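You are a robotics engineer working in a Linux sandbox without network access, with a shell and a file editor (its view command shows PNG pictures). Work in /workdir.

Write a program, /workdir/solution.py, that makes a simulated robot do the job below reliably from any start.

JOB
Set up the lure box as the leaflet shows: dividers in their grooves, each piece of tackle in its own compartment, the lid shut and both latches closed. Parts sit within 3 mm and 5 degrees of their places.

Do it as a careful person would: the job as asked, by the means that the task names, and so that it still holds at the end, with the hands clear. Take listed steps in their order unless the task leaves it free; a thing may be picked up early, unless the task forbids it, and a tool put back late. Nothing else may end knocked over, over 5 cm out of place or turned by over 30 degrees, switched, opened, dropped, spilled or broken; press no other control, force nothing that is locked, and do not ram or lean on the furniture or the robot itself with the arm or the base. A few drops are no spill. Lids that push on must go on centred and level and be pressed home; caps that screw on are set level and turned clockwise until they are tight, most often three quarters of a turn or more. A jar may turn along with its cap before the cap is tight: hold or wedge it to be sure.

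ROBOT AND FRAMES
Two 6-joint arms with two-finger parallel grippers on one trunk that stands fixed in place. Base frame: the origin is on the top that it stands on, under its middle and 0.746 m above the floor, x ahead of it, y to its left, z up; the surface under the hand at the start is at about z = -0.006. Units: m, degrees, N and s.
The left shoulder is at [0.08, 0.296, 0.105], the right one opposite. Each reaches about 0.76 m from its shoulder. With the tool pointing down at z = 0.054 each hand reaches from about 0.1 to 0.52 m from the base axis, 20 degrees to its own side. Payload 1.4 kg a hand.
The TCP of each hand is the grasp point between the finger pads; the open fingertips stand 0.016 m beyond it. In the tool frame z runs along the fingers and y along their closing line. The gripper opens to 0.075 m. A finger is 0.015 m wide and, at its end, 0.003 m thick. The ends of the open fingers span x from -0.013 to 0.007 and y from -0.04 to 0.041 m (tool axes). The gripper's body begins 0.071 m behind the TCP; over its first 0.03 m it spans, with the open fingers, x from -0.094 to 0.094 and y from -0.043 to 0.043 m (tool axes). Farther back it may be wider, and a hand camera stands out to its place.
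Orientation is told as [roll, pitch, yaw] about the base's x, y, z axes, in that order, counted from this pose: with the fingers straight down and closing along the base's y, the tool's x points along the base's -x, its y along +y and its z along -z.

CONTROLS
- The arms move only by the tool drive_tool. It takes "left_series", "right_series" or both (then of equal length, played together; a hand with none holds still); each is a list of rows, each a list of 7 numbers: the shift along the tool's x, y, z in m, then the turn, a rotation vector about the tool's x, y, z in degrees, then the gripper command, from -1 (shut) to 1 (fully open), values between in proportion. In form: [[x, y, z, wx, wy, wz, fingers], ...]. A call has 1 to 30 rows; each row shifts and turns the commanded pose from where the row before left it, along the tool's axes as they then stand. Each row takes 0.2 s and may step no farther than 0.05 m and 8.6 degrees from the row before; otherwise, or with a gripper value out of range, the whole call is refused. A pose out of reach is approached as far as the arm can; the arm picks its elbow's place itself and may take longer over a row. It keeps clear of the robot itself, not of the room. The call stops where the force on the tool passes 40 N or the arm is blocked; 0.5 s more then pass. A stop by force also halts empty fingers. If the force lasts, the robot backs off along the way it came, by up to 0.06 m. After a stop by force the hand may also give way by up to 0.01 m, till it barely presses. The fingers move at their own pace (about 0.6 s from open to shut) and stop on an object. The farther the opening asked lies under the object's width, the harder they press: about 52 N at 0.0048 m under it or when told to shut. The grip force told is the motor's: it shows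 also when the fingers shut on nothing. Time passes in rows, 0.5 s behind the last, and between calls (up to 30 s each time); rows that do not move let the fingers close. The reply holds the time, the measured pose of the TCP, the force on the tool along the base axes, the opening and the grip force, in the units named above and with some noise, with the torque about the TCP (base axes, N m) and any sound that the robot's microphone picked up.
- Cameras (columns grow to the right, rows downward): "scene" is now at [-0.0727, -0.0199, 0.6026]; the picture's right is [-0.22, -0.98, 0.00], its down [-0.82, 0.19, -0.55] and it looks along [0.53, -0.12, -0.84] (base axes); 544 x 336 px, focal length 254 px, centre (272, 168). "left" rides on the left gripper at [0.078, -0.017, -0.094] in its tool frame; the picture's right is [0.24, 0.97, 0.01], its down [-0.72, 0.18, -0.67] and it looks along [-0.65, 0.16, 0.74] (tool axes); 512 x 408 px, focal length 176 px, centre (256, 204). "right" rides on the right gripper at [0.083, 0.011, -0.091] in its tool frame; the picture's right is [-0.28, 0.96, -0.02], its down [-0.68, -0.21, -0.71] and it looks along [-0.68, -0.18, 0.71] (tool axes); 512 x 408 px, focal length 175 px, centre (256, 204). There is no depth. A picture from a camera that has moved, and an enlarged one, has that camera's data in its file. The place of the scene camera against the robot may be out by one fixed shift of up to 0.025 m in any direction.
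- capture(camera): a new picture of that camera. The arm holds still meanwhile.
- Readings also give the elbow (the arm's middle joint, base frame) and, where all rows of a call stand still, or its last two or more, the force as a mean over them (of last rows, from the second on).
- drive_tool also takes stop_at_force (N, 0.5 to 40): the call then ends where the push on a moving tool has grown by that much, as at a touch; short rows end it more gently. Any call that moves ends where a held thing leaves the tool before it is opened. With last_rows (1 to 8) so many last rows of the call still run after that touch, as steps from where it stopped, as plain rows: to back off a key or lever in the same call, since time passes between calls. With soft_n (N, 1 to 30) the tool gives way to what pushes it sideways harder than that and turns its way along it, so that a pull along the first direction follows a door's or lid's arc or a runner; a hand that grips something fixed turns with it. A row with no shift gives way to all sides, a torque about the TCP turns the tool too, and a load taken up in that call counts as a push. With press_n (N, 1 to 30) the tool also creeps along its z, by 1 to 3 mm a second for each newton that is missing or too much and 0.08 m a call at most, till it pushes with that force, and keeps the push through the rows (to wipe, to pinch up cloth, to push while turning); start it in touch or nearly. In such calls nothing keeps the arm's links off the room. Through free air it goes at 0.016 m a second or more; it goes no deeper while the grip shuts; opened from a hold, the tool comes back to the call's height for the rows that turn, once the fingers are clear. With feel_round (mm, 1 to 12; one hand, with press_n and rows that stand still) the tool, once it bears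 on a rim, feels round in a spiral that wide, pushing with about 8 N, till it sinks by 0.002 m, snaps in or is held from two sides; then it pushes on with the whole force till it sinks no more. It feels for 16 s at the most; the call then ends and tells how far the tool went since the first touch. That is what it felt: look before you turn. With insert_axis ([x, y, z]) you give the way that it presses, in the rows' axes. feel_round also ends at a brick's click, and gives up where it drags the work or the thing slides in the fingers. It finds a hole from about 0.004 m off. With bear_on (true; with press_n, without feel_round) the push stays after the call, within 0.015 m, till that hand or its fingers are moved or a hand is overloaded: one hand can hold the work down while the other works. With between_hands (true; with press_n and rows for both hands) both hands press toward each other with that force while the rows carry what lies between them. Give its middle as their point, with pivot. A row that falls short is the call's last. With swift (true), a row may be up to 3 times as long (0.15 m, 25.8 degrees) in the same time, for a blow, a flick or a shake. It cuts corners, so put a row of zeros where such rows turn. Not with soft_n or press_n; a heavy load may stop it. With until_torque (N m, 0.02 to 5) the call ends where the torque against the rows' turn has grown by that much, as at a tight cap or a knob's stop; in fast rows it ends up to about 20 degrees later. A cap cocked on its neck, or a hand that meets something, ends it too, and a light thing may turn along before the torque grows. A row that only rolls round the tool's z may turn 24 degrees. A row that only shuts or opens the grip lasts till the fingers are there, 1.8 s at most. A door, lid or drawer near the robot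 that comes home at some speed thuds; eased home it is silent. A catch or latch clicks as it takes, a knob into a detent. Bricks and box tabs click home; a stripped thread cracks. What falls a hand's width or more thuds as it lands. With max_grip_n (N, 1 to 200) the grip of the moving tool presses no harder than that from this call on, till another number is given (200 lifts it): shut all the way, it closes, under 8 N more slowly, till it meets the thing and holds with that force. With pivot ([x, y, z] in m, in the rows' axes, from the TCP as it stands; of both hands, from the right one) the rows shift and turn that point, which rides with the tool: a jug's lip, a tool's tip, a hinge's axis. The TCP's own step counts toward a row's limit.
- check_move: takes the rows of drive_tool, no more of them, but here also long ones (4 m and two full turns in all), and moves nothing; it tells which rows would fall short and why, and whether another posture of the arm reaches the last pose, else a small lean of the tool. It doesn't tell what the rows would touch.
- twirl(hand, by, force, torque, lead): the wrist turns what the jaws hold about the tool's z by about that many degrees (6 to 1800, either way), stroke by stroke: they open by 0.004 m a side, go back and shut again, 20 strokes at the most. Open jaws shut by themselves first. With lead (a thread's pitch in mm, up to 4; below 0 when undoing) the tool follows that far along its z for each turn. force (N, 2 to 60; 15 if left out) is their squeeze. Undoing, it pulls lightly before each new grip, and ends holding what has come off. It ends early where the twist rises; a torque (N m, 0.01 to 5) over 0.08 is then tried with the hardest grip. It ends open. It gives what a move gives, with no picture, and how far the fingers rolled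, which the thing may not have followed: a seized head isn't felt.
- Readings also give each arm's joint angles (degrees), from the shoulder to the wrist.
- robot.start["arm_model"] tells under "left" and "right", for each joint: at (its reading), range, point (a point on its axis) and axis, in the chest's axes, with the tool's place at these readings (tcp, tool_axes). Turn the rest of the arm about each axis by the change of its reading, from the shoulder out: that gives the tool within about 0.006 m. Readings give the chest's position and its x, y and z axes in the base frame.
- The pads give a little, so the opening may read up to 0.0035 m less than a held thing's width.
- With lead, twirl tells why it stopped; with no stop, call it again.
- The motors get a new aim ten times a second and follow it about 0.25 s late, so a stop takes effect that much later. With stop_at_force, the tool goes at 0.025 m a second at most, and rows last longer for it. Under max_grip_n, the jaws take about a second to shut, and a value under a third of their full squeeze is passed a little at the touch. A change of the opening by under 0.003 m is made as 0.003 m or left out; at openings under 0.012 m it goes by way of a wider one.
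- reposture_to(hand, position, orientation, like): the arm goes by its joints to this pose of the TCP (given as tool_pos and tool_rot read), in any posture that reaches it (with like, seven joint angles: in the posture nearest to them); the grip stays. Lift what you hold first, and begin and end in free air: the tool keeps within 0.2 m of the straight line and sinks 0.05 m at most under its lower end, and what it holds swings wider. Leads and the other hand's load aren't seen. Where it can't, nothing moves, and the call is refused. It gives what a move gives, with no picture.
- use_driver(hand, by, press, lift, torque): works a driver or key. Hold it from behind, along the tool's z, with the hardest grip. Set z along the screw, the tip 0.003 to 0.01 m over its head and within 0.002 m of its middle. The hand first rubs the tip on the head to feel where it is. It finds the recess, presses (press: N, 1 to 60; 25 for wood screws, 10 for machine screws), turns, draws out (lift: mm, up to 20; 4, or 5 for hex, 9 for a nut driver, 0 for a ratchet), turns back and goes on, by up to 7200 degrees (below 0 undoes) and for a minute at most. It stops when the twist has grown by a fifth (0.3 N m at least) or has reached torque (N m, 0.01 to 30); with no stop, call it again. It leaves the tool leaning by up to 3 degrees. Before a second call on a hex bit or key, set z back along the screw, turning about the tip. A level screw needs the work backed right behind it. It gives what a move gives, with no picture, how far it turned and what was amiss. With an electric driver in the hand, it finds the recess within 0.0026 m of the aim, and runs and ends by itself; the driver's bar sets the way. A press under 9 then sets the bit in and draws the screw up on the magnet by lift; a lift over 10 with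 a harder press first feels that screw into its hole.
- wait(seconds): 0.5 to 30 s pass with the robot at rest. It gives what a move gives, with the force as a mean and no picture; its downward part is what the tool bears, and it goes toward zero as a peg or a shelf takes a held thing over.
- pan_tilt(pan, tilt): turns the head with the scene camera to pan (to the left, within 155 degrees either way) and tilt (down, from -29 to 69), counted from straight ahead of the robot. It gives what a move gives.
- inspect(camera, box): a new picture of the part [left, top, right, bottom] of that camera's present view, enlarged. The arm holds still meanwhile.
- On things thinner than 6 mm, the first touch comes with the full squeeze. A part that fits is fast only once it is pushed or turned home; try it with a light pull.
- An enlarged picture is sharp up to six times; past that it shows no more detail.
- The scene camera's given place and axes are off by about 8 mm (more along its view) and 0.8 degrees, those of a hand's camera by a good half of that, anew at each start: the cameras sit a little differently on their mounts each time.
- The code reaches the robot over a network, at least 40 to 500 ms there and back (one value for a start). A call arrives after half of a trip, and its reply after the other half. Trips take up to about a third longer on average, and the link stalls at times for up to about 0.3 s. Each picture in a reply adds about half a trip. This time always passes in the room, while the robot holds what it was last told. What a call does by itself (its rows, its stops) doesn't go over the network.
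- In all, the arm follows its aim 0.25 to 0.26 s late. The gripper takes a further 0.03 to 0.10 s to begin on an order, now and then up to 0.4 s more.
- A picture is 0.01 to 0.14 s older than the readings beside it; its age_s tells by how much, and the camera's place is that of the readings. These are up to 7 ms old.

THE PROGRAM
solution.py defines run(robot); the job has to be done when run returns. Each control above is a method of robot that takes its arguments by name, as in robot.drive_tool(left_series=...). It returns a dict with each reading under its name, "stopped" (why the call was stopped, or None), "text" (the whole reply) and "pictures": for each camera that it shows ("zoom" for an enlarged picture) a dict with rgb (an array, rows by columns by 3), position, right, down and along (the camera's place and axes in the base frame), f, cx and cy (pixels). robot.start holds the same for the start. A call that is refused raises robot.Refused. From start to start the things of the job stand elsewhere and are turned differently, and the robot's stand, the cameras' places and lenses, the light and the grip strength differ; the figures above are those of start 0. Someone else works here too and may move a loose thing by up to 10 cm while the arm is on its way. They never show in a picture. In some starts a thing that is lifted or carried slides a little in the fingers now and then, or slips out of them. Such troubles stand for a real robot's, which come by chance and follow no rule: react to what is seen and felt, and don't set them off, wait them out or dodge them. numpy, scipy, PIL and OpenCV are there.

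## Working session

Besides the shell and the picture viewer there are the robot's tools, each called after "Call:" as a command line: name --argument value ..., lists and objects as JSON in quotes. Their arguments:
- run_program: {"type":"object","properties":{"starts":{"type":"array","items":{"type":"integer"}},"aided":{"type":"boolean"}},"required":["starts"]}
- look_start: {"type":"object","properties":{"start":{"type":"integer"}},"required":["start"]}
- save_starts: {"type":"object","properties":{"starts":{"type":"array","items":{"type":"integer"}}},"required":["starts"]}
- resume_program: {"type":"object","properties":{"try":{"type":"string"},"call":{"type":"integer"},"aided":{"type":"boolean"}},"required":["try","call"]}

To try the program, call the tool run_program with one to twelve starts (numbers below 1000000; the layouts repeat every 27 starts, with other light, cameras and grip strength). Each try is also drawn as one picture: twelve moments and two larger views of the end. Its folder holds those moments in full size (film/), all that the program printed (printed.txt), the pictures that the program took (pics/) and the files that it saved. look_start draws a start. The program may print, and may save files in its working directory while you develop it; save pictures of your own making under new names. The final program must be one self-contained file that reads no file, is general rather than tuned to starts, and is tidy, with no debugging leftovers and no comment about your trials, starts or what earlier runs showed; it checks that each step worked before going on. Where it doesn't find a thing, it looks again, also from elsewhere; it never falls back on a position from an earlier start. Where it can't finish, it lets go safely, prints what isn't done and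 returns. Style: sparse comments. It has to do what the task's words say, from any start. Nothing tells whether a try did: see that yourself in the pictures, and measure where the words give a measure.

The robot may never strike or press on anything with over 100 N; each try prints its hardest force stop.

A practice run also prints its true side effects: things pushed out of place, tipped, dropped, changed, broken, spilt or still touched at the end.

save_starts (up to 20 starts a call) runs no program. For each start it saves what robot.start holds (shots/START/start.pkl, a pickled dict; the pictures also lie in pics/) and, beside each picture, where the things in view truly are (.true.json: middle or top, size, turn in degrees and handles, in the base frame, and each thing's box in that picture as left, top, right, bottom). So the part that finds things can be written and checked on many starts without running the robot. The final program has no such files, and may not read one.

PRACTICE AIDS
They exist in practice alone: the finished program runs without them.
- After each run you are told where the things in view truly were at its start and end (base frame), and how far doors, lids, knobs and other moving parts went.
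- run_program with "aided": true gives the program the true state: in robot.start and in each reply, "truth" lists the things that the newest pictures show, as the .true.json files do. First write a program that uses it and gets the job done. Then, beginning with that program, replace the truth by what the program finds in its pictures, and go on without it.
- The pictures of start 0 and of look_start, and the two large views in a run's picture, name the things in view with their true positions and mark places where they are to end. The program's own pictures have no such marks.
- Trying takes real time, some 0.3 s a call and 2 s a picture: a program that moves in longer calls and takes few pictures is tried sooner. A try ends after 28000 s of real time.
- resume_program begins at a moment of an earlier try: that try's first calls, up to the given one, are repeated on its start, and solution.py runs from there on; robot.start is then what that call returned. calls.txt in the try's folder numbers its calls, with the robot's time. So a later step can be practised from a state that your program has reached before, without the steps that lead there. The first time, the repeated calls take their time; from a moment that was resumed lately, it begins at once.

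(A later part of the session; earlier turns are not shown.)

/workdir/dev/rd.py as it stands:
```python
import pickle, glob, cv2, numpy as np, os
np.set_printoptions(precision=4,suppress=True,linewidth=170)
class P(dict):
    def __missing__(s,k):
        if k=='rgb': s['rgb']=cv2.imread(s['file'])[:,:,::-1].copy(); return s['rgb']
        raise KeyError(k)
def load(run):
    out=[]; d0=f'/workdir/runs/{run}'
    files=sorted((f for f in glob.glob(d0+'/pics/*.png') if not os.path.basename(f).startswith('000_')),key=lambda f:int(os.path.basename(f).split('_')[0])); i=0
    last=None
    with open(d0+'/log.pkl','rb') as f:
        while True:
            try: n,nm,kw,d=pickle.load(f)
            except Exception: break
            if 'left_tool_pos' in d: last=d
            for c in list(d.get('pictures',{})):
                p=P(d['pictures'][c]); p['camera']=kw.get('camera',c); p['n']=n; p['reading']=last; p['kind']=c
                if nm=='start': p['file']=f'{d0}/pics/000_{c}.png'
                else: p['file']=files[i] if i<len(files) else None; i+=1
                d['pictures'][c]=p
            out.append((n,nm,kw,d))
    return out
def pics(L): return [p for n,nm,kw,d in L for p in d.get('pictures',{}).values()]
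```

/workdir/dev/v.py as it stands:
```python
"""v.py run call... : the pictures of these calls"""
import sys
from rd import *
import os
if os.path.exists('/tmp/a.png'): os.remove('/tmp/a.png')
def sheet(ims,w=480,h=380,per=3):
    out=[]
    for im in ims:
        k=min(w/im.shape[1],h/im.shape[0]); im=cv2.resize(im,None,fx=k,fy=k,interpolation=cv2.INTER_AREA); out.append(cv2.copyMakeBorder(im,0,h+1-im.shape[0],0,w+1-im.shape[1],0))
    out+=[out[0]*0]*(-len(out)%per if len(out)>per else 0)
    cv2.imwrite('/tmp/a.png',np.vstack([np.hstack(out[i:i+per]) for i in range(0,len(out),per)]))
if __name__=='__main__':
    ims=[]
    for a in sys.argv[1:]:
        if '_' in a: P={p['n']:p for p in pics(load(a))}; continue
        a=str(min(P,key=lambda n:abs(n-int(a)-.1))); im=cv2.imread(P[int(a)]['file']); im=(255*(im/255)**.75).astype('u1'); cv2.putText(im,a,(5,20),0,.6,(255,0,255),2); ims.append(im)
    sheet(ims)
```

```bash
cd /workdir && cat dev/p6_scene.py
```

```text
# ---------------------------------------------------------------- the things of the job

GROOVES = [(k * PITCH, -ROW) for k in (-2, -1, 0, 1)] + [(k * PITCH, ROW) for k in (-1, 1)]
SLOT_SHAPE = Shape(corners(block(pose([0, 0, RACK[2]]), [-0.0022, -RACK[1], -0.0001], [0.0022, RACK[1], 0])))
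RACK_PARTS = [(Shape(corners(block(pose(), RACK * [-1, -1, 0], RACK)), 'wood'), pose())] + [(SLOT_SHAPE, pose([x, 0, 0])) for x in SLOTS]


def lid_frame(B, angle):
    return B @ pose([0, 0.087, BOX[2]], rx(-angle))


def lid_block(B, angle):
    return block(lid_frame(B, angle), [-BOX[0], -LID, -0.001], [BOX[0], 0, 0.005])


def tab_block(B, angle):
    return block(lid_frame(B, angle), [-0.03, -0.184, -0.001], [0.03, 0, 0.005])


def latch_frame(B, x, angle):
    return B @ pose([x, -0.088, 0.022], rx(angle))


def rack_mask(view, T, stretch=1.0):
    return view.paint(np.zeros_like(view.hidden), corners(block(T, RACK * [-stretch, -1, 0], RACK * [stretch, 1, 1])))


def disc(radius, bottom, top, tint=None, n=40, at=pose(), side=(UP, -2)):
    return Shape(apply(at, np.vstack([ring(radius, bottom, n), ring(radius, top, n)])), tint, side)


class Part:
    """A thing to grip. It is at T on the table, at seat in the box or at slot in the rack; place is the seat it is to have.

    It is gripped at the height grip with the force squeeze; where it is alike, it may be let go in any of its yaws.
    The fingers open wider than it by slack on the table and by play in the box.
    An outline counts as its own from the quality fair on, and beyond doubt from good on.
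    """

    T, seat, slot, place, done, looks = None, None, None, None, False, 0
    squeeze, slack, play, leans, shifts, alike, fair, good, failed = 15, 0.014, 0.007, (0,), (0,), True, 0.25, 0.35, ()


class Divider(Part):
    name, width, slack, grip, squeeze, yaws = 'divider', 0.003, 0.02, 0.028, 200, (90, 270)
    points = np.vstack([lattice([-0.0015, 0.0015], [-0.0395, 0.0395], [0.004, 0.035]),
                        lattice([-0.0006, 0.0006], [-0.0375, 0.0375], [0, 0.039])])
    shapes, racked_shape = [Shape(points, 'light')], Shape(points)
    balls = np.c_[lattice([0], np.linspace(-0.036, 0.036, 7), [0.003, 0.02, 0.036]), np.full(21, 0.003)]

    def __init__(self, x):
        self.slot, self.measured = pose([x, 0, SLOT_FLOOR]), False

    def solid(self, T):
        return block(T, DIVIDER * [-1, -1, 0], DIVIDER)


class Round(Part):
    yaws, turns, anchor = range(0, 360, 15), 1, (0, 0)

    def __init__(self, name, colour, x, radius, level):
        self.name, self.mark, self.level, self.place = name, colour, level, pose([x, -ROW, FLOOR])
        self.balls = np.vstack([np.c_[ring(self.width / 2 - 0.008, z, 8), np.full(8, 0.008)] for z in (0.008, self.height - 0.008)])
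        self.score = round_score(colour, radius, level)

    def solid(self, T):
        return drum(T, self.width / 2, 0, self.height)


class Bobber(Round):
    width, height, grip, leans, rests = 0.031, 0.034, 0.0145, (0, -20, 20), (42, 74, 107)

    def __init__(self, colour, x):
        super().__init__(colour + ' bobber', colour, x, 0.015, 0.015)
        rings = [ring(0.0154 * np.cos(a), self.grip + 0.0154 * np.sin(a), 32) for a in rad(np.arange(-64, 90, 12))]
        self.ball, self.button = Shape(np.vstack(rings)), disc(0.003, 0.0296, 0.0341, n=42)
        self.shapes = [Shape(np.vstack(rings[4:]), colour), self.ball, Shape(self.button.points[::3])]

    def off_colour(self, view, T, screens):
        """The share of what shows of it at T that is white where it should be coloured, or the other way round."""
        N, centre, eye = unit(np.random.default_rng(0).normal(size=(4000, 3))), apply(T, self.grip * UP), view.T[:3, 3]
        P, facing = centre + 0.0154 * N, N @ unit(eye - centre)
        weight = facing * (facing > 0.3) * ~behind(P, eye, screens) * view.shows(view.project(P))
        white, coloured = (gather([view], name, P[None])[0] for name in ('pale', self.mark))
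        return weight @ np.where(N @ T[:3, 2] > -0.28, white, coloured) / (weight.sum() + 10)


class Tub(Round):
    width, height, grip = 0.032, 0.028, 0.021

    def __init__(self, name, colour, x):
        super().__init__(name + ' tub', colour, x, 0.016, 0.025)
        self.shapes = [disc(0.016, 0.0205, 0.0277, colour)]


class Spool(Round):
    width, height, grip = 0.056, 0.018, 0.011

    def __init__(self, x):
        super().__init__('leader spool', 'pink', x, 0.0215, 0.018)
        self.shapes = [disc(0.0215, 0.0179, 0.018, 'pink'), disc(0.028, 0.016, 0.018)]


class Bait(Part):
    width, height, grip, level, yaws, turns, alike = 0.019, 0.018, 0.009, 0.01, (0, 180), 16, False
    leans, shifts, rests, fair, good = (0, -15, 15, -23, 23), (0, -0.014, 0.007, 0.014), (-48, -98, -155, 128, 90), 0.17, 0.3
    profile = np.array([[-30.7, -29.5, -25, -19.5, -14.4, -5, 5, 15, 25.4, 31.6, 33],
                        [0.9, 3.8, 5.9, 7.9, 8.9, 9.7, 9.2, 7.8, 5.2, 2.5, 1.4],
                        [2.4, 6.9, 9, 9, 9, 9, 9, 9, 9, 7.1, 3.4]]).T / 1000
    points = np.vstack([np.c_[np.full(20, x), ring(1, 0, 20)[:, :2] * radii + [0, 0.009]] for x, *radii in profile])
    lip = Shape(apply(pose([-0.0265, -0.0055, 0.009], rz(220)),
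                      np.vstack([lattice([x], [-0.0006, 0.0006], [-z, z]) for x, z in ((0, 0.0054), (0.0123, 0.0083))])), None, ([0, -1, 0], -0.6))
    eyes = [disc(radius, 0, 0.0001, tint, n, pose([-0.0226, 0.0028, 0.009 + 0.008 * s], rx(-23 * s) @ ry(-10 * s)), ([0, 0.47, 0.88 * s], 0.25))
            for radius, tint, n in ((0.0015, 'dark', 16), (0.0028, None, 12)) for s in (1, -1)]
    eyelets = [disc(0.0021, 0.009, 0.0091, None, 10, pose([x, y, 0]), ([0, np.sign(y), 0], -0.5))
               for x, y in ((-0.0335, 0), (0.0354, 0), (-0.0029, -0.0113))]
    balls = beads([-0.028, 0, 0.009, 0.009], [0.026, 0, 0.009, 0.009], 5)

    def __init__(self, colour, x):
        self.name, self.place, self.score = colour + ' crankbait', pose([x + 0.0022, ROW + 0.0005, FLOOR]), bait_score(colour)
        if colour == 'white':
            self.mark, self.anchor, body = 'red', (-0.024, 0), [Shape(self.points), Shape(self.points[:100], 'warm')]
        else:
            self.mark, self.anchor, body = colour, (0, 0), [Shape(self.points, 'cool' if colour == 'blue' else 'warm')]
        self.shapes = body + [self.lip] + self.eyes + self.eyelets

    def solid(self, T):
        return block(T, [-0.037, -0.013, 0], [0.035, 0.01, self.height], 0.008)


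class Handle(Part):
    """A place where the box or the rack is gripped to slide it."""

    yaws, squeeze, play, alike = (0, 180), 200, 0.018, False

    def __init__(self, name, width, grip, seat=None, slot=None):
        self.name, self.width, self.grip, self.seat, self.slot = name, width, grip, seat, slot


def fence(*points):
    """Balls along the lines through these points."""
    return np.vstack([beads([*a, 0.003], [*b, 0.003], int(norm(np.subtract(a, b)) / 0.015) + 2) for a, b in zip(points, points[1:])])


HANDLES = {'rack': [Handle('rack', 2 * RACK[1], 0.01, slot=pose([x, 0, 0])) for x in (0, -0.034, 0.034, -0.068, 0.068, -0.09, 0.09)],
           'box': [Handle('box', WALL, 0.041, seat=pose([x, y, 0], rz(a)))
                   for x, y, a in [(x, 0, 0) for x in (-0.022, 0.022, -0.066, 0.066, -0.11, 0.11)] +
                   [(x, y, 90) for x in (-0.1335, 0.1335) for y in (-0.03, 0.03)]]}
OUTLINES = {'rack': fence(*[(0.1 * i, 0.045 * j, 0.01) for i, j in ((1, 1), (1, -1), (-1, -1), (-1, 1), (1, 1))]),
            'box': np.vstack([fence((0, -0.085, 0.02), (0.057, -0.115, 0.02), (0.093, -0.115, 0.02), (0.133, -0.085, 0.02),
                                    (0.133, 0.087, 0.02), (0, 0.087, 0.02)) * [side, 1, 1, 1] for side in (1, -1)] +
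                             [fence((0.133, 0.09, 0.045), (0.133, 0.2, 0.177), (-0.133, 0.2, 0.177), (-0.133, 0.09, 0.045))])}


def tackle_list():
    """The tackle in the leaflet's order."""
    return [Bobber('red', -0.1105), Tub('split shot', 'blue', -0.066), Bobber('yellow', -0.022), Tub('swivel', 'purple', 0.022),
            Spool(0.0885), Bait('orange', -2 * PITCH), Bait('blue', 0), Bait('white', 2 * PITCH)]


class Scene:
    """Where everything is."""
    avoided = []  #D

    def __init__(self, rig):
        self.rig, self.tackle, self.dividers = rig, tackle_list(), [Divider(x) for x in SLOTS]
        self.lid, self.latches, self.rack, self.furniture = LID_OPEN, {x: LATCH_OPEN for x in LATCHES}, None, []
        self.supposed_box, self.avoided = None, []

    @property
    def B(self):
        return self.rig.known.box() if self.supposed_box is None else self.supposed_box

    @property
    def z(self):
        return self.B[2, 3]

    @property
    def bands(self):
        return box_bands if self.lid else shut_box_bands

    @property
    def racked(self):
        return [d for d in self.dividers if d.slot is not None]

    def where(self, thing):
        if thing.slot is not None:
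            return None if self.rack is None else self.rack @ thing.slot
        return thing.T if thing.seat is None else self.B @ thing.seat

    def pose_of(self, body):
        return self.B if body == 'box' else self.rack

    def supposing(self, body, T):
        """The scene as it would be with the 'box' or the 'rack' at T."""
        scene = copy.copy(self)
        scene.supposed_box, scene.rack = (T, self.rack) if body == 'box' else (self.supposed_box, T)
        return scene

    def blocks(self, skip=()):
        B, (x, y, z) = self.B, BOX
        out = self.furniture + [block(B, [-x, c - WALL / 2, 0], [x, c + WALL / 2, z]) for c in (WALL / 2 - y, 0, y - WALL / 2)]
        out += [block(B, [c - WALL / 2, -y, 0], [c + WALL / 2, y, z]) for c in (WALL / 2 - x, x - WALL / 2)]
        if 'ribs' not in skip:
            out += [block(B, [k * PITCH - 0.0036, a, 0], [k * PITCH + 0.0036, b, 0.043]) for k in range(-2, 3)
                    for a, b in ((-y, -0.079), (-0.0045, 0.0045), (0.079, y))]
        if 'lid' not in skip:
            out += [lid_block(B, self.lid), tab_block(B, self.lid)]
        out += [block(latch_frame(B, c, angle), [-0.018, -0.008, -0.003], [0.018, 0.007, 0.031])
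                for c, angle in self.latches.items() if c not in skip]
        if self.rack is not None and 'rack' not in skip:
            out.append(block(self.rack, RACK * [-1, -1, 0], RACK))
        return out + [t.solid(self.where(t)) for t in self.dividers + self.tackle if t not in skip and self.where(t) is not None]

    def space(self, arm, width, load=None, skip=(), dip=0.0, planning=False):
        """The arm's free space. For planning, the other arm counts as parked."""
        others = [around(part) for part in arm.other.parts(arm.other.parked if planning else None)]
        return Space(arm, self.blocks(skip) + others, self.z, width, load, dip)

    def open_to(self, P, margin=0.0, also=()):
        return Solids(self.furniture + FRAME + list(also)).distances(P).min(0) > margin

    def in_box(self, T):
        return (np.abs(inv(self.B) @ T)[:2, 3] < BOX[:2]).all()

    def on_rack(self, T, margin=0.0):
        return self.rack is not None and (np.abs(inv(self.rack) @ T)[:2, 3] < RACK[:2] + margin).all()

    def mask(self, view, also=()):
        """The view with the box, the furniture and these solids hidden."""
        latches = [block(latch_frame(self.B, x, a), [-0.02, -0.009, -0.004], [0.02, 0.008, 0.033]) for x, a in self.latches.items()]
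        view.veil = lid_block(self.B, self.lid)
        return view.without(self.furniture + latches + [block(self.B, BOX * [-1, -1, 0], BOX)] + list(also))

    def screens(self, views, T, skip):
        """The solids that may stand between the cameras and a thing at T."""
        blocks = self.blocks(['lid', 'ribs', *skip]) + FRAME
        sight = np.vstack([np.linspace(T[:3, 3], view.T[:3, 3], 20) for view in views])
        return list(itertools.compress(blocks, Solids(blocks).distances(sight).min(1) < 0.06))

    def find_box(self, views, centre, reach):
        """The box's rough pose. A short search also allows for the tackle in it and for a shut lid."""
        look, least = ('green', 0.75) if reach > 0.3 else ('dusky', 0.5)
        starts = seeds(views, look, self.z + 0.025, lambda P: norm(P - centre, axis=1) < reach, 150)
        T, score = spot(views, box_score(look), np.vstack([starts, centre + ring(0.002, 0)]), self.z, 16, 0.13, spread=0.02)
        log('rough box', score)
        return T if score > least else None

    def find_furniture(self, views):
        def near(P):
            return norm(P - self.B[:3, 3], axis=1) < 0.75

        self.furniture = []
        wall, score = spot(views, wall_score, seeds(views, 'olive', self.z, near, 200), self.z, 24, 0.5, spread=0.03)
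        if score > 0.1 and (apply(inv(wall), [self.B[:3, 3], *ARM_BASE.values()])[:, 1] < -0.05).all():
            self.furniture.append(block(wall, [-2, 0, 0], [2, 1, 2]))
        starts = seeds(views, 'busy', self.z + 0.044, lambda P: near(P) & self.open_to(P), 900)
        leaflet, score = spot(views, leaflet_score, starts, self.z, 18, 0.2, (-0.106, 0.026), 0.015)
        if score > 0.55:
            wide, high = LEAFLET_SIZE
            self.furniture += [block(leaflet @ LEAFLET, [-wide - 0.005, -0.003, 0], [wide + 0.005, 0.01, high + 0.005]),
                               block(leaflet, [-wide, 0.09, 0], [wide, 0.2, 0.15])]
        return score > 0.55

    def find_rack(self, views, centre, reach):
        """Looks for the block with the dividers. Returns whether it was found."""
        views = [self.mask(view) for view in views]
        starts = seeds(views, 'slats', self.z + 0.03, lambda P: norm(P - centre, axis=1) < reach, 600)
        fits = [(None, 0.8)]
        while len(starts) and len(fits) < 4:
            T, _ = spot(views, rack_score, starts, self.z, 12, 0.1, spread=0.015)
            starts = starts[norm(starts - T[:3, 3], axis=1) > 0.14]
            close = apply(T, lattice(np.linspace(-0.03, 0.03, 21), [-0.01, 0, 0.01], [0]))
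            fits.append(spot(views, slots_score, close, self.z, 60, 0.08, spread=0.003))
        T, _ = best_fit(fits)
        if T is None:
            return False
        if self.rack is not None and T[:3, 0] @ self.rack[:3, 0] < 0:
            T = T @ pose(R=rz(180))
        return self.sight_rack(views, T) and self.sight_rack(views, self.rack)

    def wood_overlap(self, view, T):
        """How well the wood in the view agrees with the block at T."""
        seen, wood = (rack_mask(view, T, 1.7) > 0) & (view.hidden == 0), layer(view, 'wood')
        bare = rack_mask(view, T) > view.without([d.solid(T @ d.slot) for d in self.racked]).hidden
        return (bare * wood)[seen].sum() / (np.maximum(bare, wood)[seen].sum() + 1)

    def sight_rack(self, views, guess=None):
        """Measures the block, and how the dividers stand in its slots. It is easily taken to be some slots off."""
        def wood_on(T):
            return layer(views[0], 'wood')[rack_mask(views[0], T) > views[0].hidden].sum() + 20

        fits, start = [], self.rack if guess is None else guess
        starts = [start @ pose([x, 0, 0]) for x in np.r_[-0.004, 0.004, np.linspace(-0.136, 0.136, 33)]]
        most = max(map(wood_on, starts))
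        for T in starts[:2] + [T for T in starts[2:] if wood_on(T) > 0.7 * most]:
            T, quality = match(views, RACK_PARTS, T, [0.004, 0.006, 0, 0, 0, 0.03], [d.solid(T @ d.slot) for d in self.racked])
            if not any(self.in_box(pose(p)) for p in corners(block(T, 0.005 - RACK, RACK - 0.005))):
                anew = guess is not None or abs((inv(start) @ T)[0, 3]) > 0.016
                fits.append((min(quality, 0.65) + 0.5 * (self.wood_overlap(views[0], T) + wood_on(T) / most) - 0.05 * anew, quality, T, anew))
        _, quality, T, anew = max(fits, key=lambda fit: fit[0], default=(0, 0, start, False))
        log('rack', T[:3, 3], yaw_of(T), quality, anew, 2 * (_ - quality + 0.05 * anew) - 1, len(fits))
        if quality < 0.27 + 0.03 * anew:
            return False
        self.rack = T
        if anew:
            for d, seen in zip(self.racked, sorted((Divider(x) for x in SLOTS), key=lambda d: -self.sight_slot(d, views))):
                d.slot, d.measured = seen.slot, seen.measured
        else:
            for d in self.racked:
                self.sight_slot(d, views)
        return True

    def sight_slot(self, d, views):
        before, pivot = self.where(d), 0.006 * UP
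        slant = max(abs(unit(apply(inv(before), view.T[:3, 3]))[0]) for view in views)
        if d.measured and not 0.15 < slant < 0.6:
            return 1.0
        screens = self.screens(views, before, [other for other in self.racked if abs(other.slot[0, 3] - d.slot[0, 3]) < 0.01])
        starts = itertools.product([0] if d.measured else [0, -0.016, 0.016], [-4, 4])
        T, quality = best_fit(match(views, [(d.racked_shape, pose())], before @ pose(pivot + [0, y, 0], ry(lean)) @ pose(-pivot),
                                    [0.0005, 0.006, 0.0005, 0, 0.05, 0.006], screens, pivot) for y, lean in starts)
        if quality > d.fair:
            d.slot, d.measured = d.slot @ pose([0, (inv(before) @ T)[1, 3], 0]), slant > 0.15
        return quality

    def find_tackle(self, thing, views, centre, reach, least=0.0):
        """Looks for one piece of tackle on the table. Returns how well its outline fits, or 0 if it is not found."""
        others = [t.solid(t.T) for t in self.tackle if t is not thing and t.T is not None]
        views = [self.mask(view, others) for view in views]
        starts = seeds(views, thing.mark, self.z + thing.level, lambda P: norm(P - centre, axis=1) < reach)
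        fits, tried = [(None, 0.0)], []
        while len(fits) < 4 and len(tried) < 6 and fits[-1][1] < thing.good:
            T, score = spot(views, thing.score, starts, self.z, thing.turns, 0.03, thing.anchor, 0.004)
            if score < (0.15 if isinstance(thing, Bobber) and views[0].camera != 'scene' else 0.5):
                break
            repeats = sum(apart(T, other) < 0.002 for other in tried)
            tried.append(T)
            starts = starts[norm(starts - apply(T, [*thing.anchor, thing.level]), axis=1) > 0.015 + 0.025 * repeats]
            if not repeats:
                ray = gap(shifted(T, thing.level * UP), views[0].T)[:3]
                raised = shifted(T, ray * RACK[2] / ray[2])
                fits.append(self.fit_lying(thing, views, raised if self.on_rack(raised) and self.on_rack(T, 0.4 * thing.width) else T))
                log('found', thing.name, fits[-1][0][:3, 3], yaw_of(fits[-1][0]), score, fits[-1][1])
        T, quality = best_fit(fits)
        if quality < max(least, thing.fair):
            return 0
        thing.T = T
        return quality

    def tell_apart(self, thing, view):
        """Forgets where a piece of tackle is if the view shows another of its colour there."""
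        T, thing.T = thing.T, None
        if not any(self.find_tackle(twin, [view], T[:3, 3], 0.04, twin.good)
                   for twin in self.tackle if twin is not thing and twin.mark == thing.mark and twin.seat is None):
            thing.T = T

    def find_in_box(self, thing, view):
        """The likeliest pose of a piece of tackle in the box."""
        others = [t.solid(self.where(t)) for t in self.tackle if t is not thing and t.seat is not None]
        starts = seeds([view.without(others)], thing.mark, self.z + FLOOR + thing.level,
                       lambda P: (np.abs(apply(inv(self.B), P)) < BOX - 0.008).all(1), 12)
        guesses = [pose(p, self.B[:3, :3] @ rz(yaw)) @ pose(-np.r_[thing.anchor, 0])
                   for p in starts for yaw in range(0, 360, 360 if thing.alike else 30)]
        return best_fit(self.fit_lying(thing, [view], T) for T in [self.B @ thing.place] + guesses)[0]

    def fit_lying(self, thing, views, T):
        """Fits a piece of tackle that lies near T, either way round. A bobber or a bait may be seen to have rolled."""
        middle, sigma = thing.grip * UP, [0.003, 0.0035, 0.0002, 0, 0, 0.1 * (not thing.alike)]
        ground = FLOOR if self.in_box(T) else RACK[2] * self.on_rack(T)
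        level = pose([*apply(T, middle)[:2], self.z + ground], rz(yaw_of(self.B if T[2, 2] < 0.9999 and thing.alike else T)))
        fits = [self.outline(thing, views, level @ pose(R=rz(turn)), sigma) for turn in (0, 180)[:2 - thing.alike]]
        if isinstance(thing, Bobber) and norm(gap(T, views[0].T)[:3]) < 0.36:
            return self.fit_tipped(thing, views, fits[0][0], T[:3, :3]) or fits[0]
        if isinstance(thing, Bait) and best_fit(fits)[1] < 0.31:
            return self.fit_rolled(thing, views, level, best_fit(fits)[1]) or best_fit(fits)
        return best_fit(fits)

    def fit_rolled(self, bait, views, T, flat_quality):
        """Fits a bait near T that has rolled off its flank, else returns None.

        On the table it is told as lying flat; in the box, as rolled by what a hand can undo in one go.
        """
        middle = bait.grip * UP
        S, quality = best_fit(self.outline(bait, views, T @ pose(middle, rz(turn) @ rx(roll)) @ pose(-middle), [0.003, 0.002, 0.002, 0, 0.05, 0.05])
                              for turn in (0, 180) for roll in bait.rests)
        log('keeled', quality, flat_quality, deg(np.arctan2(S[2, 1], S[2, 2])))
        if quality < max(0.33, flat_quality + 0.12):
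            return None
        centre = views[0].on_level(views[0].project(apply(S, middle)), T[2, 3] + bait.grip)
        return pose(centre, rz(yaw_of(S)) @ rx(-36 * self.in_box(T))) @ pose(-middle), quality

    def fit_tipped(self, bobber, views, T, before):
        """Fits a bobber near T that does not stand upright, else returns None. A glint on it may look like its button.

        One that lies on its side is told as tipped only by what a hand can undo in one go.
        """
        screens, middle, stood = self.screens(views, T, [bobber]), bobber.grip * UP, before[2, 2] > 0.92
        ray = unit(apply(T, middle) - views[0].T[:3, 3])

        def off_colour(S):
            return bobber.off_colour(views[0], S, screens + [lid_block(self.B, self.lid + a) for a in (-3, 3)])

        def signs(S):
            button = match(views, [(bobber.button, pose())], S, [0.0003, 0.0003, 0, 0, 0, 0], screens)[1]
            return 0.3 * (button or -0.3) - 2 * off_colour(S)

        def fit(R, doubt, odds):
            S, quality = self.outline(bobber, views, pose(centre, R) @ pose(-middle), [0.001] * 3 + [doubt, doubt, 0])
            return S, quality, quality + signs(S) + odds - 0.15 * (S[:3, 2] @ ray < -0.93 and S[2, 2] < 0.92)

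        if stood and signs(T) > 0.06:
            return None
        centre = apply(best_fit(match(views, [(bobber.ball, pose())], shifted(T, d), [0.002] * 3 + [0] * 3, screens)
                                for d in [-0.01 * ray, 0 * ray, 0.01 * ray, *ring(0.009, 0, 7)])[0], middle)
        turns = sorted((rz(a) @ ry(tip) @ rz(-a) for tip in bobber.rests for a in range(0, 360, 20)),
                       key=lambda R: off_colour(pose(centre, R) @ pose(-middle)))
        fits = [fit(R, 0.1, 0) for R in turns[:16]] + [fit(before, 0.05, 0.1)]
        upright = fit(np.eye(3), 0.015, 0.15 * stood)
        T, quality, rating = max([upright] + [found for found in fits if found[0][2, 2] < 0.87], key=lambda found: found[2])
        log('rolled', quality, max([f[2] for f in fits if f[0][2, 2] < 0.87] + [-1]) - upright[2], signs(T), deg(np.arccos(T[2, 2])))
        if T is upright[0] or quality < bobber.good:
            return None
        excess = max(np.arccos(T[2, 2]) - rad(75), 0)
        return pose(apply(T, middle), rot(excess * unit(np.cross(T[:3, 2], UP))) @ T[:3, :3]) @ pose(-middle), quality

    def fit_held(self, thing, views, T, pads):
        """Fits a thing that is held near T. It may have slid or turned between the pads."""
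        spin, fingers = pose(), []
        if isinstance(thing, Divider):
            sigma = [0.0006, 0.0025, 0.0025, 0.025, 0.012, 0.01]
            # Its near end shows in front of the fingers.
            views[0].hidden[:], fingers = 0, [block(pads @ pose(-PAD), [-0.008, -0.03, -0.09], [0.01, 0.03, 0.019])]
        elif isinstance(thing, Bait):
            sigma = [0.002, 0.002, 0.0015, 0, 0.05, 0.05]
        else:
            sigma, spin = [0.0025, 0.0015, 0.0018, 0, 0, 0], pose(R=rz(yaw_of(inv(T) @ pads)))

        def fit(slip, doubt, odds):
            S, quality = self.outline(thing, views, pads @ slip @ inv(pads) @ T @ spin, doubt, fingers)
            return quality - odds - 18 * norm(apply(S, thing.grip * UP) - apply(T, thing.grip * UP)), S @ inv(spin), quality

        plain, others = fit(pose(), sigma, 0), []
        if plain[2] < 0.46:
            others += [fit(pose(p), sigma, 0.02) for p in lattice(np.linspace(-0.012, 0.012, 5), [0], [-0.007, 0, 0.007])]
        if plain[2] < 0.4 and not isinstance(thing, (Divider, Bobber)):
            others += [fit(pose(R=ry(a)), sigma + 0.05 * np.eye(6)[4], 0.05 + abs(a) / 1000) for a in (-36, -24, -12, 12, 24, 36)]
        return max([plain] + [other for other in others if other[2] > 0.22 + thing.good / 2], key=lambda found: found[0])[1:]

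    def fit_depth(self, thing, view, T, quality):
        """At a flat angle, a thing's size tells its distance better than the table's height does."""
        ray = unit(apply(T, thing.grip * UP) - view.T[:3, 3])
        fits = [self.outline(thing, [view], shifted(T, s * ray), [0.003, 0.003, 0.002, 0, 0, 0])
                for s in np.linspace(-0.024, 0.024, 7) if ray[2] > -0.63 and thing.alike]
        return best_fit([(T, quality + 0.05)] + fits)[0]

    def outline(self, thing, views, T, sigma, screens=()):
        parts = [(shape, pose()) for shape in thing.shapes]
        return match(views, parts, T, sigma, [*self.screens(views, T, [thing]), *screens], thing.grip * UP)

    def refresh(self, view, but=None):
        """Notes the tackle that has been moved, as far as this view tells."""
        def score(thing):
            return thing.score(lambda name, points, unseen=0.0: gather([view], name, apply(thing.T, points)[None], unseen))[0]

        for thing in self.tackle:
            if thing is not but and thing.T is not None and score(thing) < 0.4:
                before, middle = thing.T, apply(thing.T, thing.grip * UP)
                if self.find_tackle(thing, [view], middle, 0.13):
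                    whole = view.inside(view.project(corners(thing.solid(thing.T)))).all()
                    log('refresh', thing.name, whole, score(thing), norm(apply(thing.T, thing.grip * UP) - middle))
                    if not whole or score(thing) < 0.33 or norm(apply(thing.T, thing.grip * UP) - middle) < 0.015:
                        thing.T = before

    def free_spots(self, view, reserved=()):
        """Bare places on the table, each with its distance to the nearest thing."""
        P = lattice(np.arange(0.1, 0.6, 0.02), np.arange(-0.7, 0.4, 0.02), [self.z])
        patch = np.vstack([ring(0.02, 0, 6), ring(0.04, 0), ring(0.055, 0, 24)])
        bare = gather([self.mask(view)], 'plain', P[:, None] + patch).min(1) > 0.3
        box = block(self.B, BOX * [-1, -1, 0], BOX + [0, 0.11, 0])
        room = Solids(self.blocks() + FRAME + self.avoided + [box, *reserved]).distances(P).min(0)
        return P[bare & (room > 0.05)], room[bare & (room > 0.05)]

    def sight_latch(self, x, view):
        """Measures a latch's angle by its orange outline."""
        orange, scores = (layer(view, 'orange') - 0.4) * (view.hidden == 0), []
        for angle in range(int(LATCH_OPEN) + 1):
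            mask, T = np.zeros_like(view.hidden), latch_frame(self.B, x, angle)
            for lo, hi in (([-0.018, -0.0035, 0.002], [0.018, -0.0005, 0.03]), ([-0.018, -0.009, 0.0275], [0.018, 0.0065, 0.031])):
                view.paint(mask, corners(block(T, lo, hi)))
            scores.append(orange[mask > 0].sum() / (np.count_nonzero(mask) + 50))
        log('latch', x, np.argmax(scores), max(scores))
        if max(scores) > 0.1:
            self.latches[x] = float(np.argmax(scores))
        return max(scores) > 0.1
```

```bash
cd /workdir && python3 dev/v.py 062_start500 463 643 646 657 670 684 718 724 731
```

```text
(no output)
```

View /tmp/a.png

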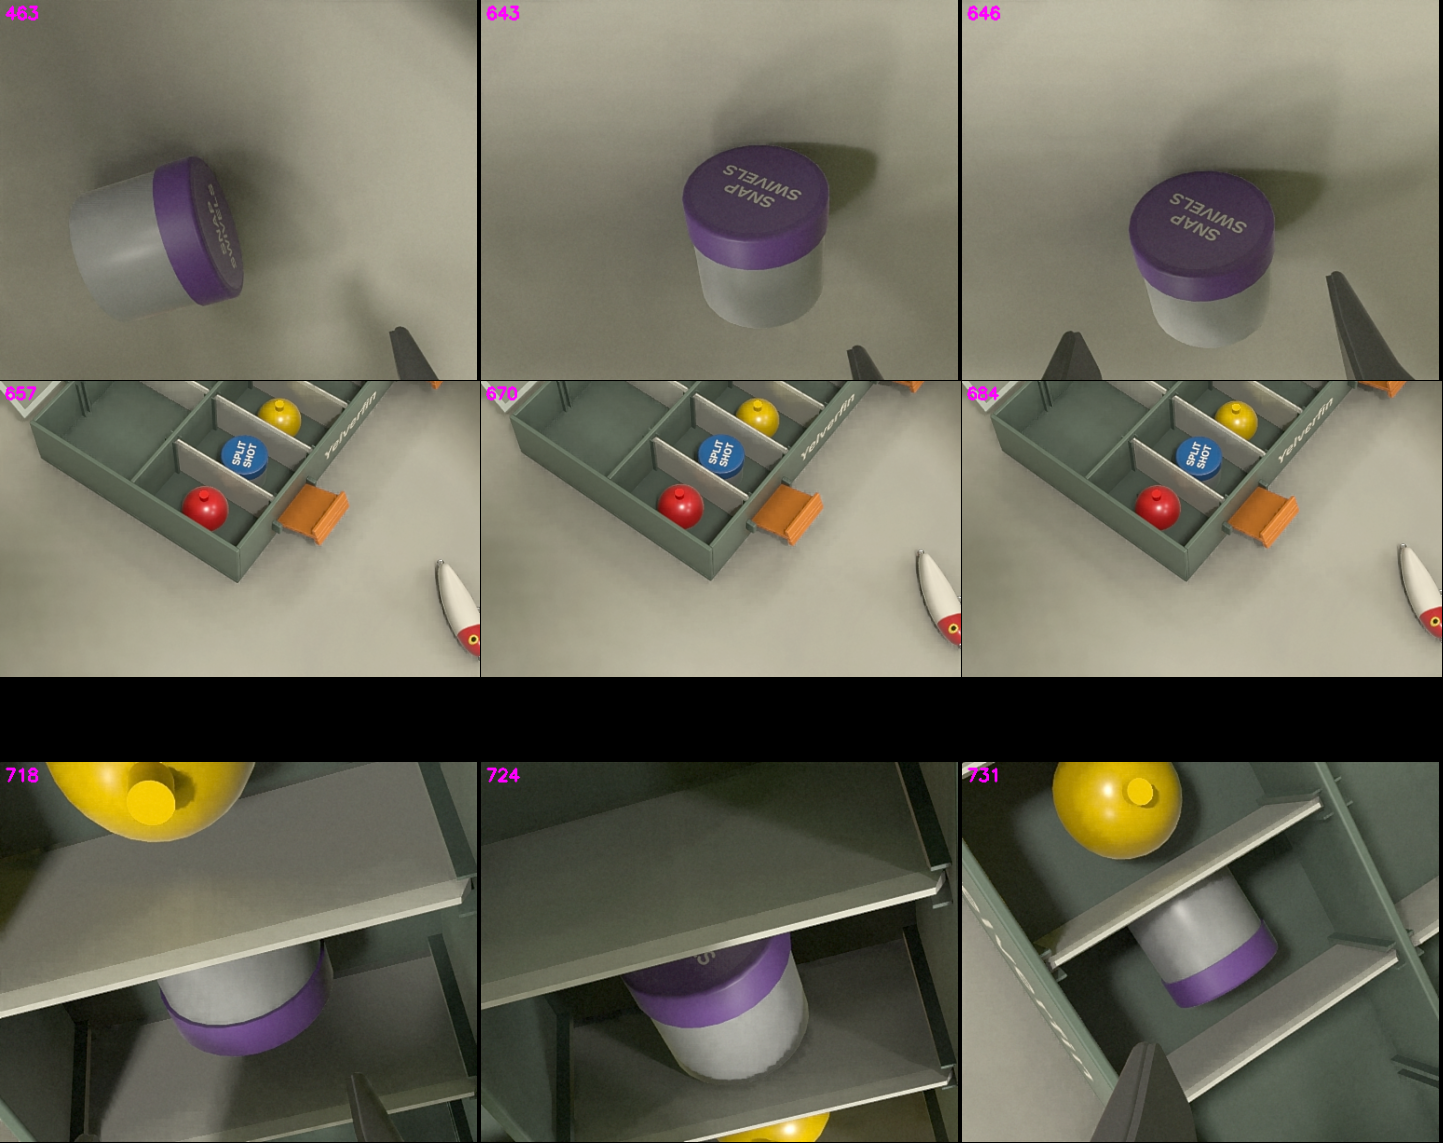

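```bash
cd /workdir && cat dev/p7_plan.py | sed -n 1,150p; cat dev/p5_match.py
```

```text
# ---------------------------------------------------------------- choosing grasps

PAD = np.array([-0.001, 0.0, TIP - 0.005])
TILTS = (0, -8, -15, -22, -30, -36, -42, -43.5, -45, -48, -51, 10, 20, 30, 40)
Hold = namedtuple('Hold', 'merit arm tilt lean shift yaw out')


def leeway(way):
    """The degrees by which these joint settings stay off the joints' limits and off the stretched elbow."""
    return np.minimum(np.array(way) - Q_LOW - [0, 0, 19, 0, 0, 0], Q_HIGH - way).min()


def grasp(thing, T, hold):
    """The tool's pose for a hold on the thing at T. The flattest holds, for the farthest reach, stay short of its middle."""
    R = rz(hold.yaw) @ rx(hold.lean) @ DOWN @ ry(hold.tilt)
    low = ((FINGER[:, :3] - PAD) @ (R[2] * [1, 0, 1]) - FINGER[:, 3]).min() - abs(R[2, 1]) * (thing.width + thing.slack) / 2
    short = ramp(hold.tilt, -42, -45) * (0.003 + 0.2 * thing.width) * unit(R[:, 2] * [1, 1, 0])
    return T @ pose([hold.shift, 0, max(thing.grip, 0.0025 - low)] - R @ PAD - short, R)


def offset_in(tool, G):
    """How far a thing sits off its hold when the fingers close at tool instead of G; they centre it on their line."""
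    miss = inv(tool) @ G
    return pose(miss[:3, 3] * [1, 0, 1], rot(rotvec(miss[:3, :3]) * [0, 1, 0]))


def rated(thing, T, hold, space, boxed):
    """The hold with its merit (about the clearance in mm) and its way out, or None where it is impossible."""
    G, best = grasp(thing, T, hold), None
    q = hold.arm.solve(G, 2)
    room, own = (-1, -1) if q is None else space.gaps(q)
    if T[2, 2] < 0.96:
        room = min(room, 3 * ((moved(G, space.hand) @ [0, 0, 1, -1]).min() - apply(T, thing.grip * UP)[2] + thing.grip - 0.002))
    if min(room, own) < -0.001:
        return None
    ways = [0.035 * UP] if isinstance(thing, Divider) and not boxed else [0.05 * UP, 0.045 * unit(UP - 2 * G[:3, 2]) + 0.007 * UP][:2 - boxed]
    # A bait's tapering tail is the least sure place to hold it.
    off_centre = 300 * abs(hold.shift) + 5 * (hold.shift > 0.01)
    for out in ways:
        above = hold.arm.solve(shifted(G, out), 2)
        if above is not None:
            least, own_least = np.minimum((room, own), space.gaps(above))
            limit = min(leeway([q, above]), 10)
            awkward = 0.03 * abs(hold.tilt) + 2 * ramp(hold.tilt, -42, -45) + 0.15 * abs(hold.lean) + off_centre
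            merit = (1000 * min(3 * least + 0.004 if boxed else least, 0.012, own_least / 2, 0.0015 * limit) +
                     0.2 * limit - awkward - ramp(q[2], 48, 28))
            if min(least, own_least) > -0.001 and (best is None or merit > best.merit + 0.5):
                best = hold._replace(merit=merit, out=out)
    return best


def grip_space(scene, thing, arm, boxed):
    """The free space for a hand at the thing. Nothing else may come between the fingers with a piece of tackle."""
    width = min(OPEN, thing.width + (thing.play - 0.001 if boxed else thing.slack))
    span = beads(*([PAD[0], side * (width / 2 - 0.003), PAD[2], 0.003] for side in (-1, 1)), 11) if thing in scene.tackle else None
    return scene.space(arm, width, span, [thing], dip=0.02, planning=True)


def much_alike(a, b):
    return a.arm is b.arm and abs(a.tilt - b.tilt) < 10 and abs(wrap(a.yaw - b.yaw)) < 20


def holds(scene, thing, T, boxed, styles=None):
    """All holds on the thing at T, best first; those that have failed count less. A style is (arm, tilt, lean, shift)."""
    styles = styles or list(itertools.product(scene.rig.able, TILTS, thing.leans, thing.shifts[:1 if boxed else None]))
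    spaces = {arm: grip_space(scene, thing, arm, boxed) for arm in {style[0] for style in styles}}
    found = [rated(thing, T, Hold(0, *style, yaw, None), spaces[style[0]], boxed) for style in styles for yaw in thing.yaws]
    found = [hold._replace(merit=hold.merit - 1.5 * sum(much_alike(hold, other) for other in thing.failed)) for hold in found if hold]
    return sorted(found, key=lambda hold: -hold.merit)


def styles_of(found, count):
    """The best few styles of each arm among these holds."""
    styles = list(dict.fromkeys(hold[1:5] for hold in found))
    return [s for k, s in enumerate(styles) if sum(better[0] is s[0] for better in styles[:k]) < count]


def top(found):
    return found[0][0] if found else -np.inf


def pairs(thing, firsts, lasts):
    """(merit, first, last) for the holds at two places that are one and the same in the hand, best first."""
    def kind(hold):
        return hold[1:5 if thing.alike else 6]

    best = {kind(hold): hold for hold in reversed(lasts)}
    found = [(a, best[kind(a)]) for a in firsts if kind(a) in best]
    return sorted([(min(a.merit, b.merit) + 0.1 * (a.merit + b.merit) - 3 * (not a.arm.calibrated), a, b) for a, b in found],
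                  key=lambda leg: -leg[0])


def stopover(scene, thing, firsts, lasts, spots):
    """A place on the table where the thing can be taken anew: (merit, the legs that lead there, its pose)."""
    styles, (P, room), best = [styles_of(firsts, 4), styles_of(lasts, 3)], spots, (-np.inf, [], None)
    if not (firsts and lasts):
        return best
    start = firsts[0].arm.T if scene.where(thing) is None else scene.where(thing)
    cost = 0.08 * (norm(P - start[:3, 3], axis=1) + norm(P - scene.B[:3, 3], axis=1)) - np.minimum(room, 0.11)
    for hold in (max(found, key=lambda hold: hold.merit + 3 * hold.arm.calibrated) for found in (firsts, lasts)):
        cost += 4 * (norm(P[:, :2] - ARM_BASE[hold.arm.side][:2], axis=1) - 0.33 + 0.003 * hold.tilt) ** 2
    for k in range(min(len(P), 70)):
        p = P[np.argmin(cost)]
        cost += 0.1 * np.exp(-(norm(P - p, axis=1) / 0.025) ** 2)
        for yaw in [0] if thing.alike else range(0, 360, 30):
            S = pose(p, rz(yaw))
            there = pairs(thing, firsts, holds(scene, thing, S, False, styles[0]))
            onward = there and pairs(thing, holds(scene, thing, S, False, styles[1]), lasts)
            if onward:
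                merits = top(there), top(onward)
                best = max(best, (0.9 * min(merits) + 0.1 * max(merits), there, S), key=lambda found: found[0])
        if best[0] > min(top(firsts), top(lasts)) - 0.2 * k:
            break
    return best


# ---------------------------------------------------------------- sliding the box or the rack

Slide = namedtuple('Slide', 'merit goal handle hold in_the_way')


def poses_around(T, reach, step, turns):
    """Poses near T, each with the length of the way there."""
    steps = np.arange(-reach, reach + 1e-6, step)
    return [(np.hypot(x, y) + 0.002 * abs(a), nudged(T, [x, y, 0, 0, 0, rad(a)])) for x in steps for y in steps for a in turns]


def best_slide(scene, body, goals, worth, view, movable):
    """The best slide of a body to one of the goals (cost, pose); worth(scene) rates the outcome, up to 10.

    Only the movable tackle may be in its way.
    """
    start, outline = scene.pose_of(body), OUTLINES[body]
    loose = [t for t in scene.dividers + scene.tackle if t.T is not None]
    solids = Solids([t.solid(t.T) for t in loose] + scene.supposing(body, pose(9 * UP)).blocks(loose) + FRAME)
    view, options = scene.mask(view, [(T, half + 0.01, r) for T, half, r in scene.blocks()]), []
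    needed = np.minimum(solids.distances(apply(start, outline[:, :3])).min(1) - 0.002, 0.016)
    for cost, goal in goals:
        swept = np.vstack([apply(T, outline[:, :3]) for T in between(start, goal, 7)[1:]])
        hit = solids.distances(swept).min(1) < needed
        in_the_way = list(itertools.compress(loose, hit))
        if not hit[len(loose):].any() and all(t in movable for t in in_the_way):
            strange = (gather([view], 'pale', swept[swept[:, 2] < scene.z + 0.03], 1.0) < 0.3).mean()
            options.append((cost + 0.15 * len(in_the_way) + 2 * strange, goal, in_the_way))
    best = Slide(-12, None, None, None, None)
    for cost, goal, in_the_way in sorted(options, key=lambda option: option[0]):
        if 10 - 30 * cost <= best.merit:
            break


# ---------------------------------------------------------------- matching outlines

class Shape:
    """Points along the edges of a convex solid. Its tint names a layer that is stronger inside than around it.

    It shows only from its side: a direction, and the least cosine between that and the line of sight.
    """

    def __init__(self, points, tint=None, side=(UP, -2)):
        self.points, self.tint, self.side, hull, rows = points, tint, side, ConvexHull(points), []
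        for i, k in np.argwhere(hull.neighbors > np.arange(len(hull.neighbors))[:, None]):
            faces = hull.equations[[i, hull.neighbors[i, k]], :3]
            a, b = points[np.delete(hull.simplices[i], k)]
            if faces[0] @ faces[1] < 0.9999:
                n = max(1, int((75 if len(points) < 20 else 35) * np.sqrt(norm(b - a))))
                rows += [[a + (b - a) * (j + 0.5) / n, unit(b - a), *faces] for j in range(n)]
        self.edges = np.array(rows)

    def seen(self, view, T, screens):
        """The edge points that the view shows, and what each asks of the edge field."""
        P, along, one, other = self.edges.transpose(1, 0, 2)
        sight = unit(apply(inv(T), view.T[:3, 3]) - P)
        facing = (sight * one).sum(1) > 0, (sight * other).sum(1) > 0
        rim = facing[0] != facing[1]
        keep = (rim | (facing[0] & ((one * other).sum(1) < 0.92))) & (sight @ self.side[0] > self.side[1])
        W = apply(T, P[keep])
        keep[keep] = view.shows(np.clip(view.project(W), -9, 9999), 2) & ~behind(W + 0.003 * unit(view.T[:3, 3] - W), view.T[:3, 3], screens)
        out = np.cross(along, sight)[keep]
        out *= np.sign((out * (one + other)[keep]).sum(1))[:, None]
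        x, y = unit((out @ T[:3, :3].T @ view.T[:3, :3])[:, :2]).T
        share = rim[keep] * (0.6 if self.tint else 0.0)
        weight = norm(out, axis=1) * np.where(rim[keep], 1, 0.6)
        return P[keep], np.c_[(1 - share) * (x * x - y * y), (1 - share) * 2 * x * y, -share * x, -share * y] * weight[:, None], weight.sum()


def edge_field(view, tint, blur):
    """For each pixel, the direction of the edges near it (as a doubled angle) and the slope of a layer."""
    def slope(image):
        return [cv2.Sobel(image, -1, 1 - k, k) / 8 for k in (0, 1)]

    if (tint, 0) not in view.layers:
        x, y = slope(layer(view, 'logs'))
        power = (x * x + y * y).mean(2)
        total = power + 6 * np.median(power) + 0.006 ** 2 + 0.25 * cv2.dilate(power, np.ones((5, 5)))
        # Under a wide blur, smooth shading would outweigh the edges.
        shading = 6 * cv2.morphologyEx(power, cv2.MORPH_OPEN, np.ones((9, 9)))
        u, v = slope(layer(view, tint or 'light'))
        steep = cv2.dilate(np.hypot(u, v), np.ones((5, 5))) + 0.04
        view.layers[tint, 0] = [np.dstack([1.25 * (x * x - y * y).mean(2) / t, 2.5 * (x * y).mean(2) / t, u / steep, v / steep])
                                for t in (total, total + shading)]
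    if (tint, blur) not in view.layers:
        view.layers[tint, blur] = cv2.GaussianBlur(view.layers[tint, 0][blur > 2], (0, 0), blur) * np.float32(np.hypot(1, blur / 1.3))
    return view.layers[tint, blur]


def match(views, parts, T, sigma, screens=(), pivot=(0, 0, 0)):
    """Fits the outlines of parts, each (shape, pose in the thing), for a thing that is near T.

    sigma is the doubt about T: shifts along and turns about its own axes at the pivot.
    Returns the pose and how well the edges agree (up to 1).
    """
    rng, sigma, P0 = np.random.default_rng(0), np.asarray(sigma, float), pose(pivot)
    mean, cov = np.zeros(6), np.eye(6) * 1.7
    span = np.vstack([corners(block(T @ at, s.points.min(0), s.points.max(0))) for s, at in parts])
    views = [view.cropped(np.c_[span, np.full(len(span), 0.012 + 3 * sigma[:3].max())]) for view in views]
    for count in [320] + [160] * 21 + [1]:
        X = mean + rng.normal(size=(count, 6)) @ np.linalg.cholesky(cov).T * (np.arange(count) > 0)[:, None]
        poses = np.tile(np.eye(4), (count, 1, 1))
        poses[:, :3, 3], poses[:, :3, :3] = (X * sigma)[:, :3], Rotation.from_rotvec((X * sigma)[:, 3:]).as_matrix()
        poses = T @ P0 @ poses @ inv(P0)
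        hiding = list(screens) + [block(poses[0] @ at, s.points.min(0), s.points.max(0)) for s, at in parts if len(s.points) < 20]
        value, quality = -(X * X).sum(1) / 2, []
        for view in views:
            M, got, most = np.float32(inv(view.T) @ poses), 0.0, 1e-6
            for shape, at in parts:
                P, wanted, weight = shape.seen(view, poses[0] @ at, hiding if len(parts) > 1 else screens)
                if len(P):
                    uv = view.pixels(np.float32(apply(at, P)) @ M[:, :3, :3].transpose(0, 2, 1) + M[:, None, :3, 3])
                    blur = 2 ** int(np.clip(np.log2(0.5 * np.median(norm(uv.std(0), axis=1)) + 1e-6), 0, 4))
                    got, most = got + (sample(edge_field(view, shape.tint, blur), uv) * wanted).sum((1, 2)), most + weight
            value = value + 40 * got / max(most, 40)
            quality += [got[0] / most] if most > 15 else []
        best = X[np.argsort(-value)[:20]]
        cov = 0.35 * cov + 0.6 * (best - mean).T @ (best - mean) / len(best)
        mean = np.average(best, axis=0, weights=1 / np.arange(3, 3 + len(best)))
    return poses[0], np.mean(quality or [0.0])


def best_fit(fits):
    return max(fits, key=lambda fit: fit[1])
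```

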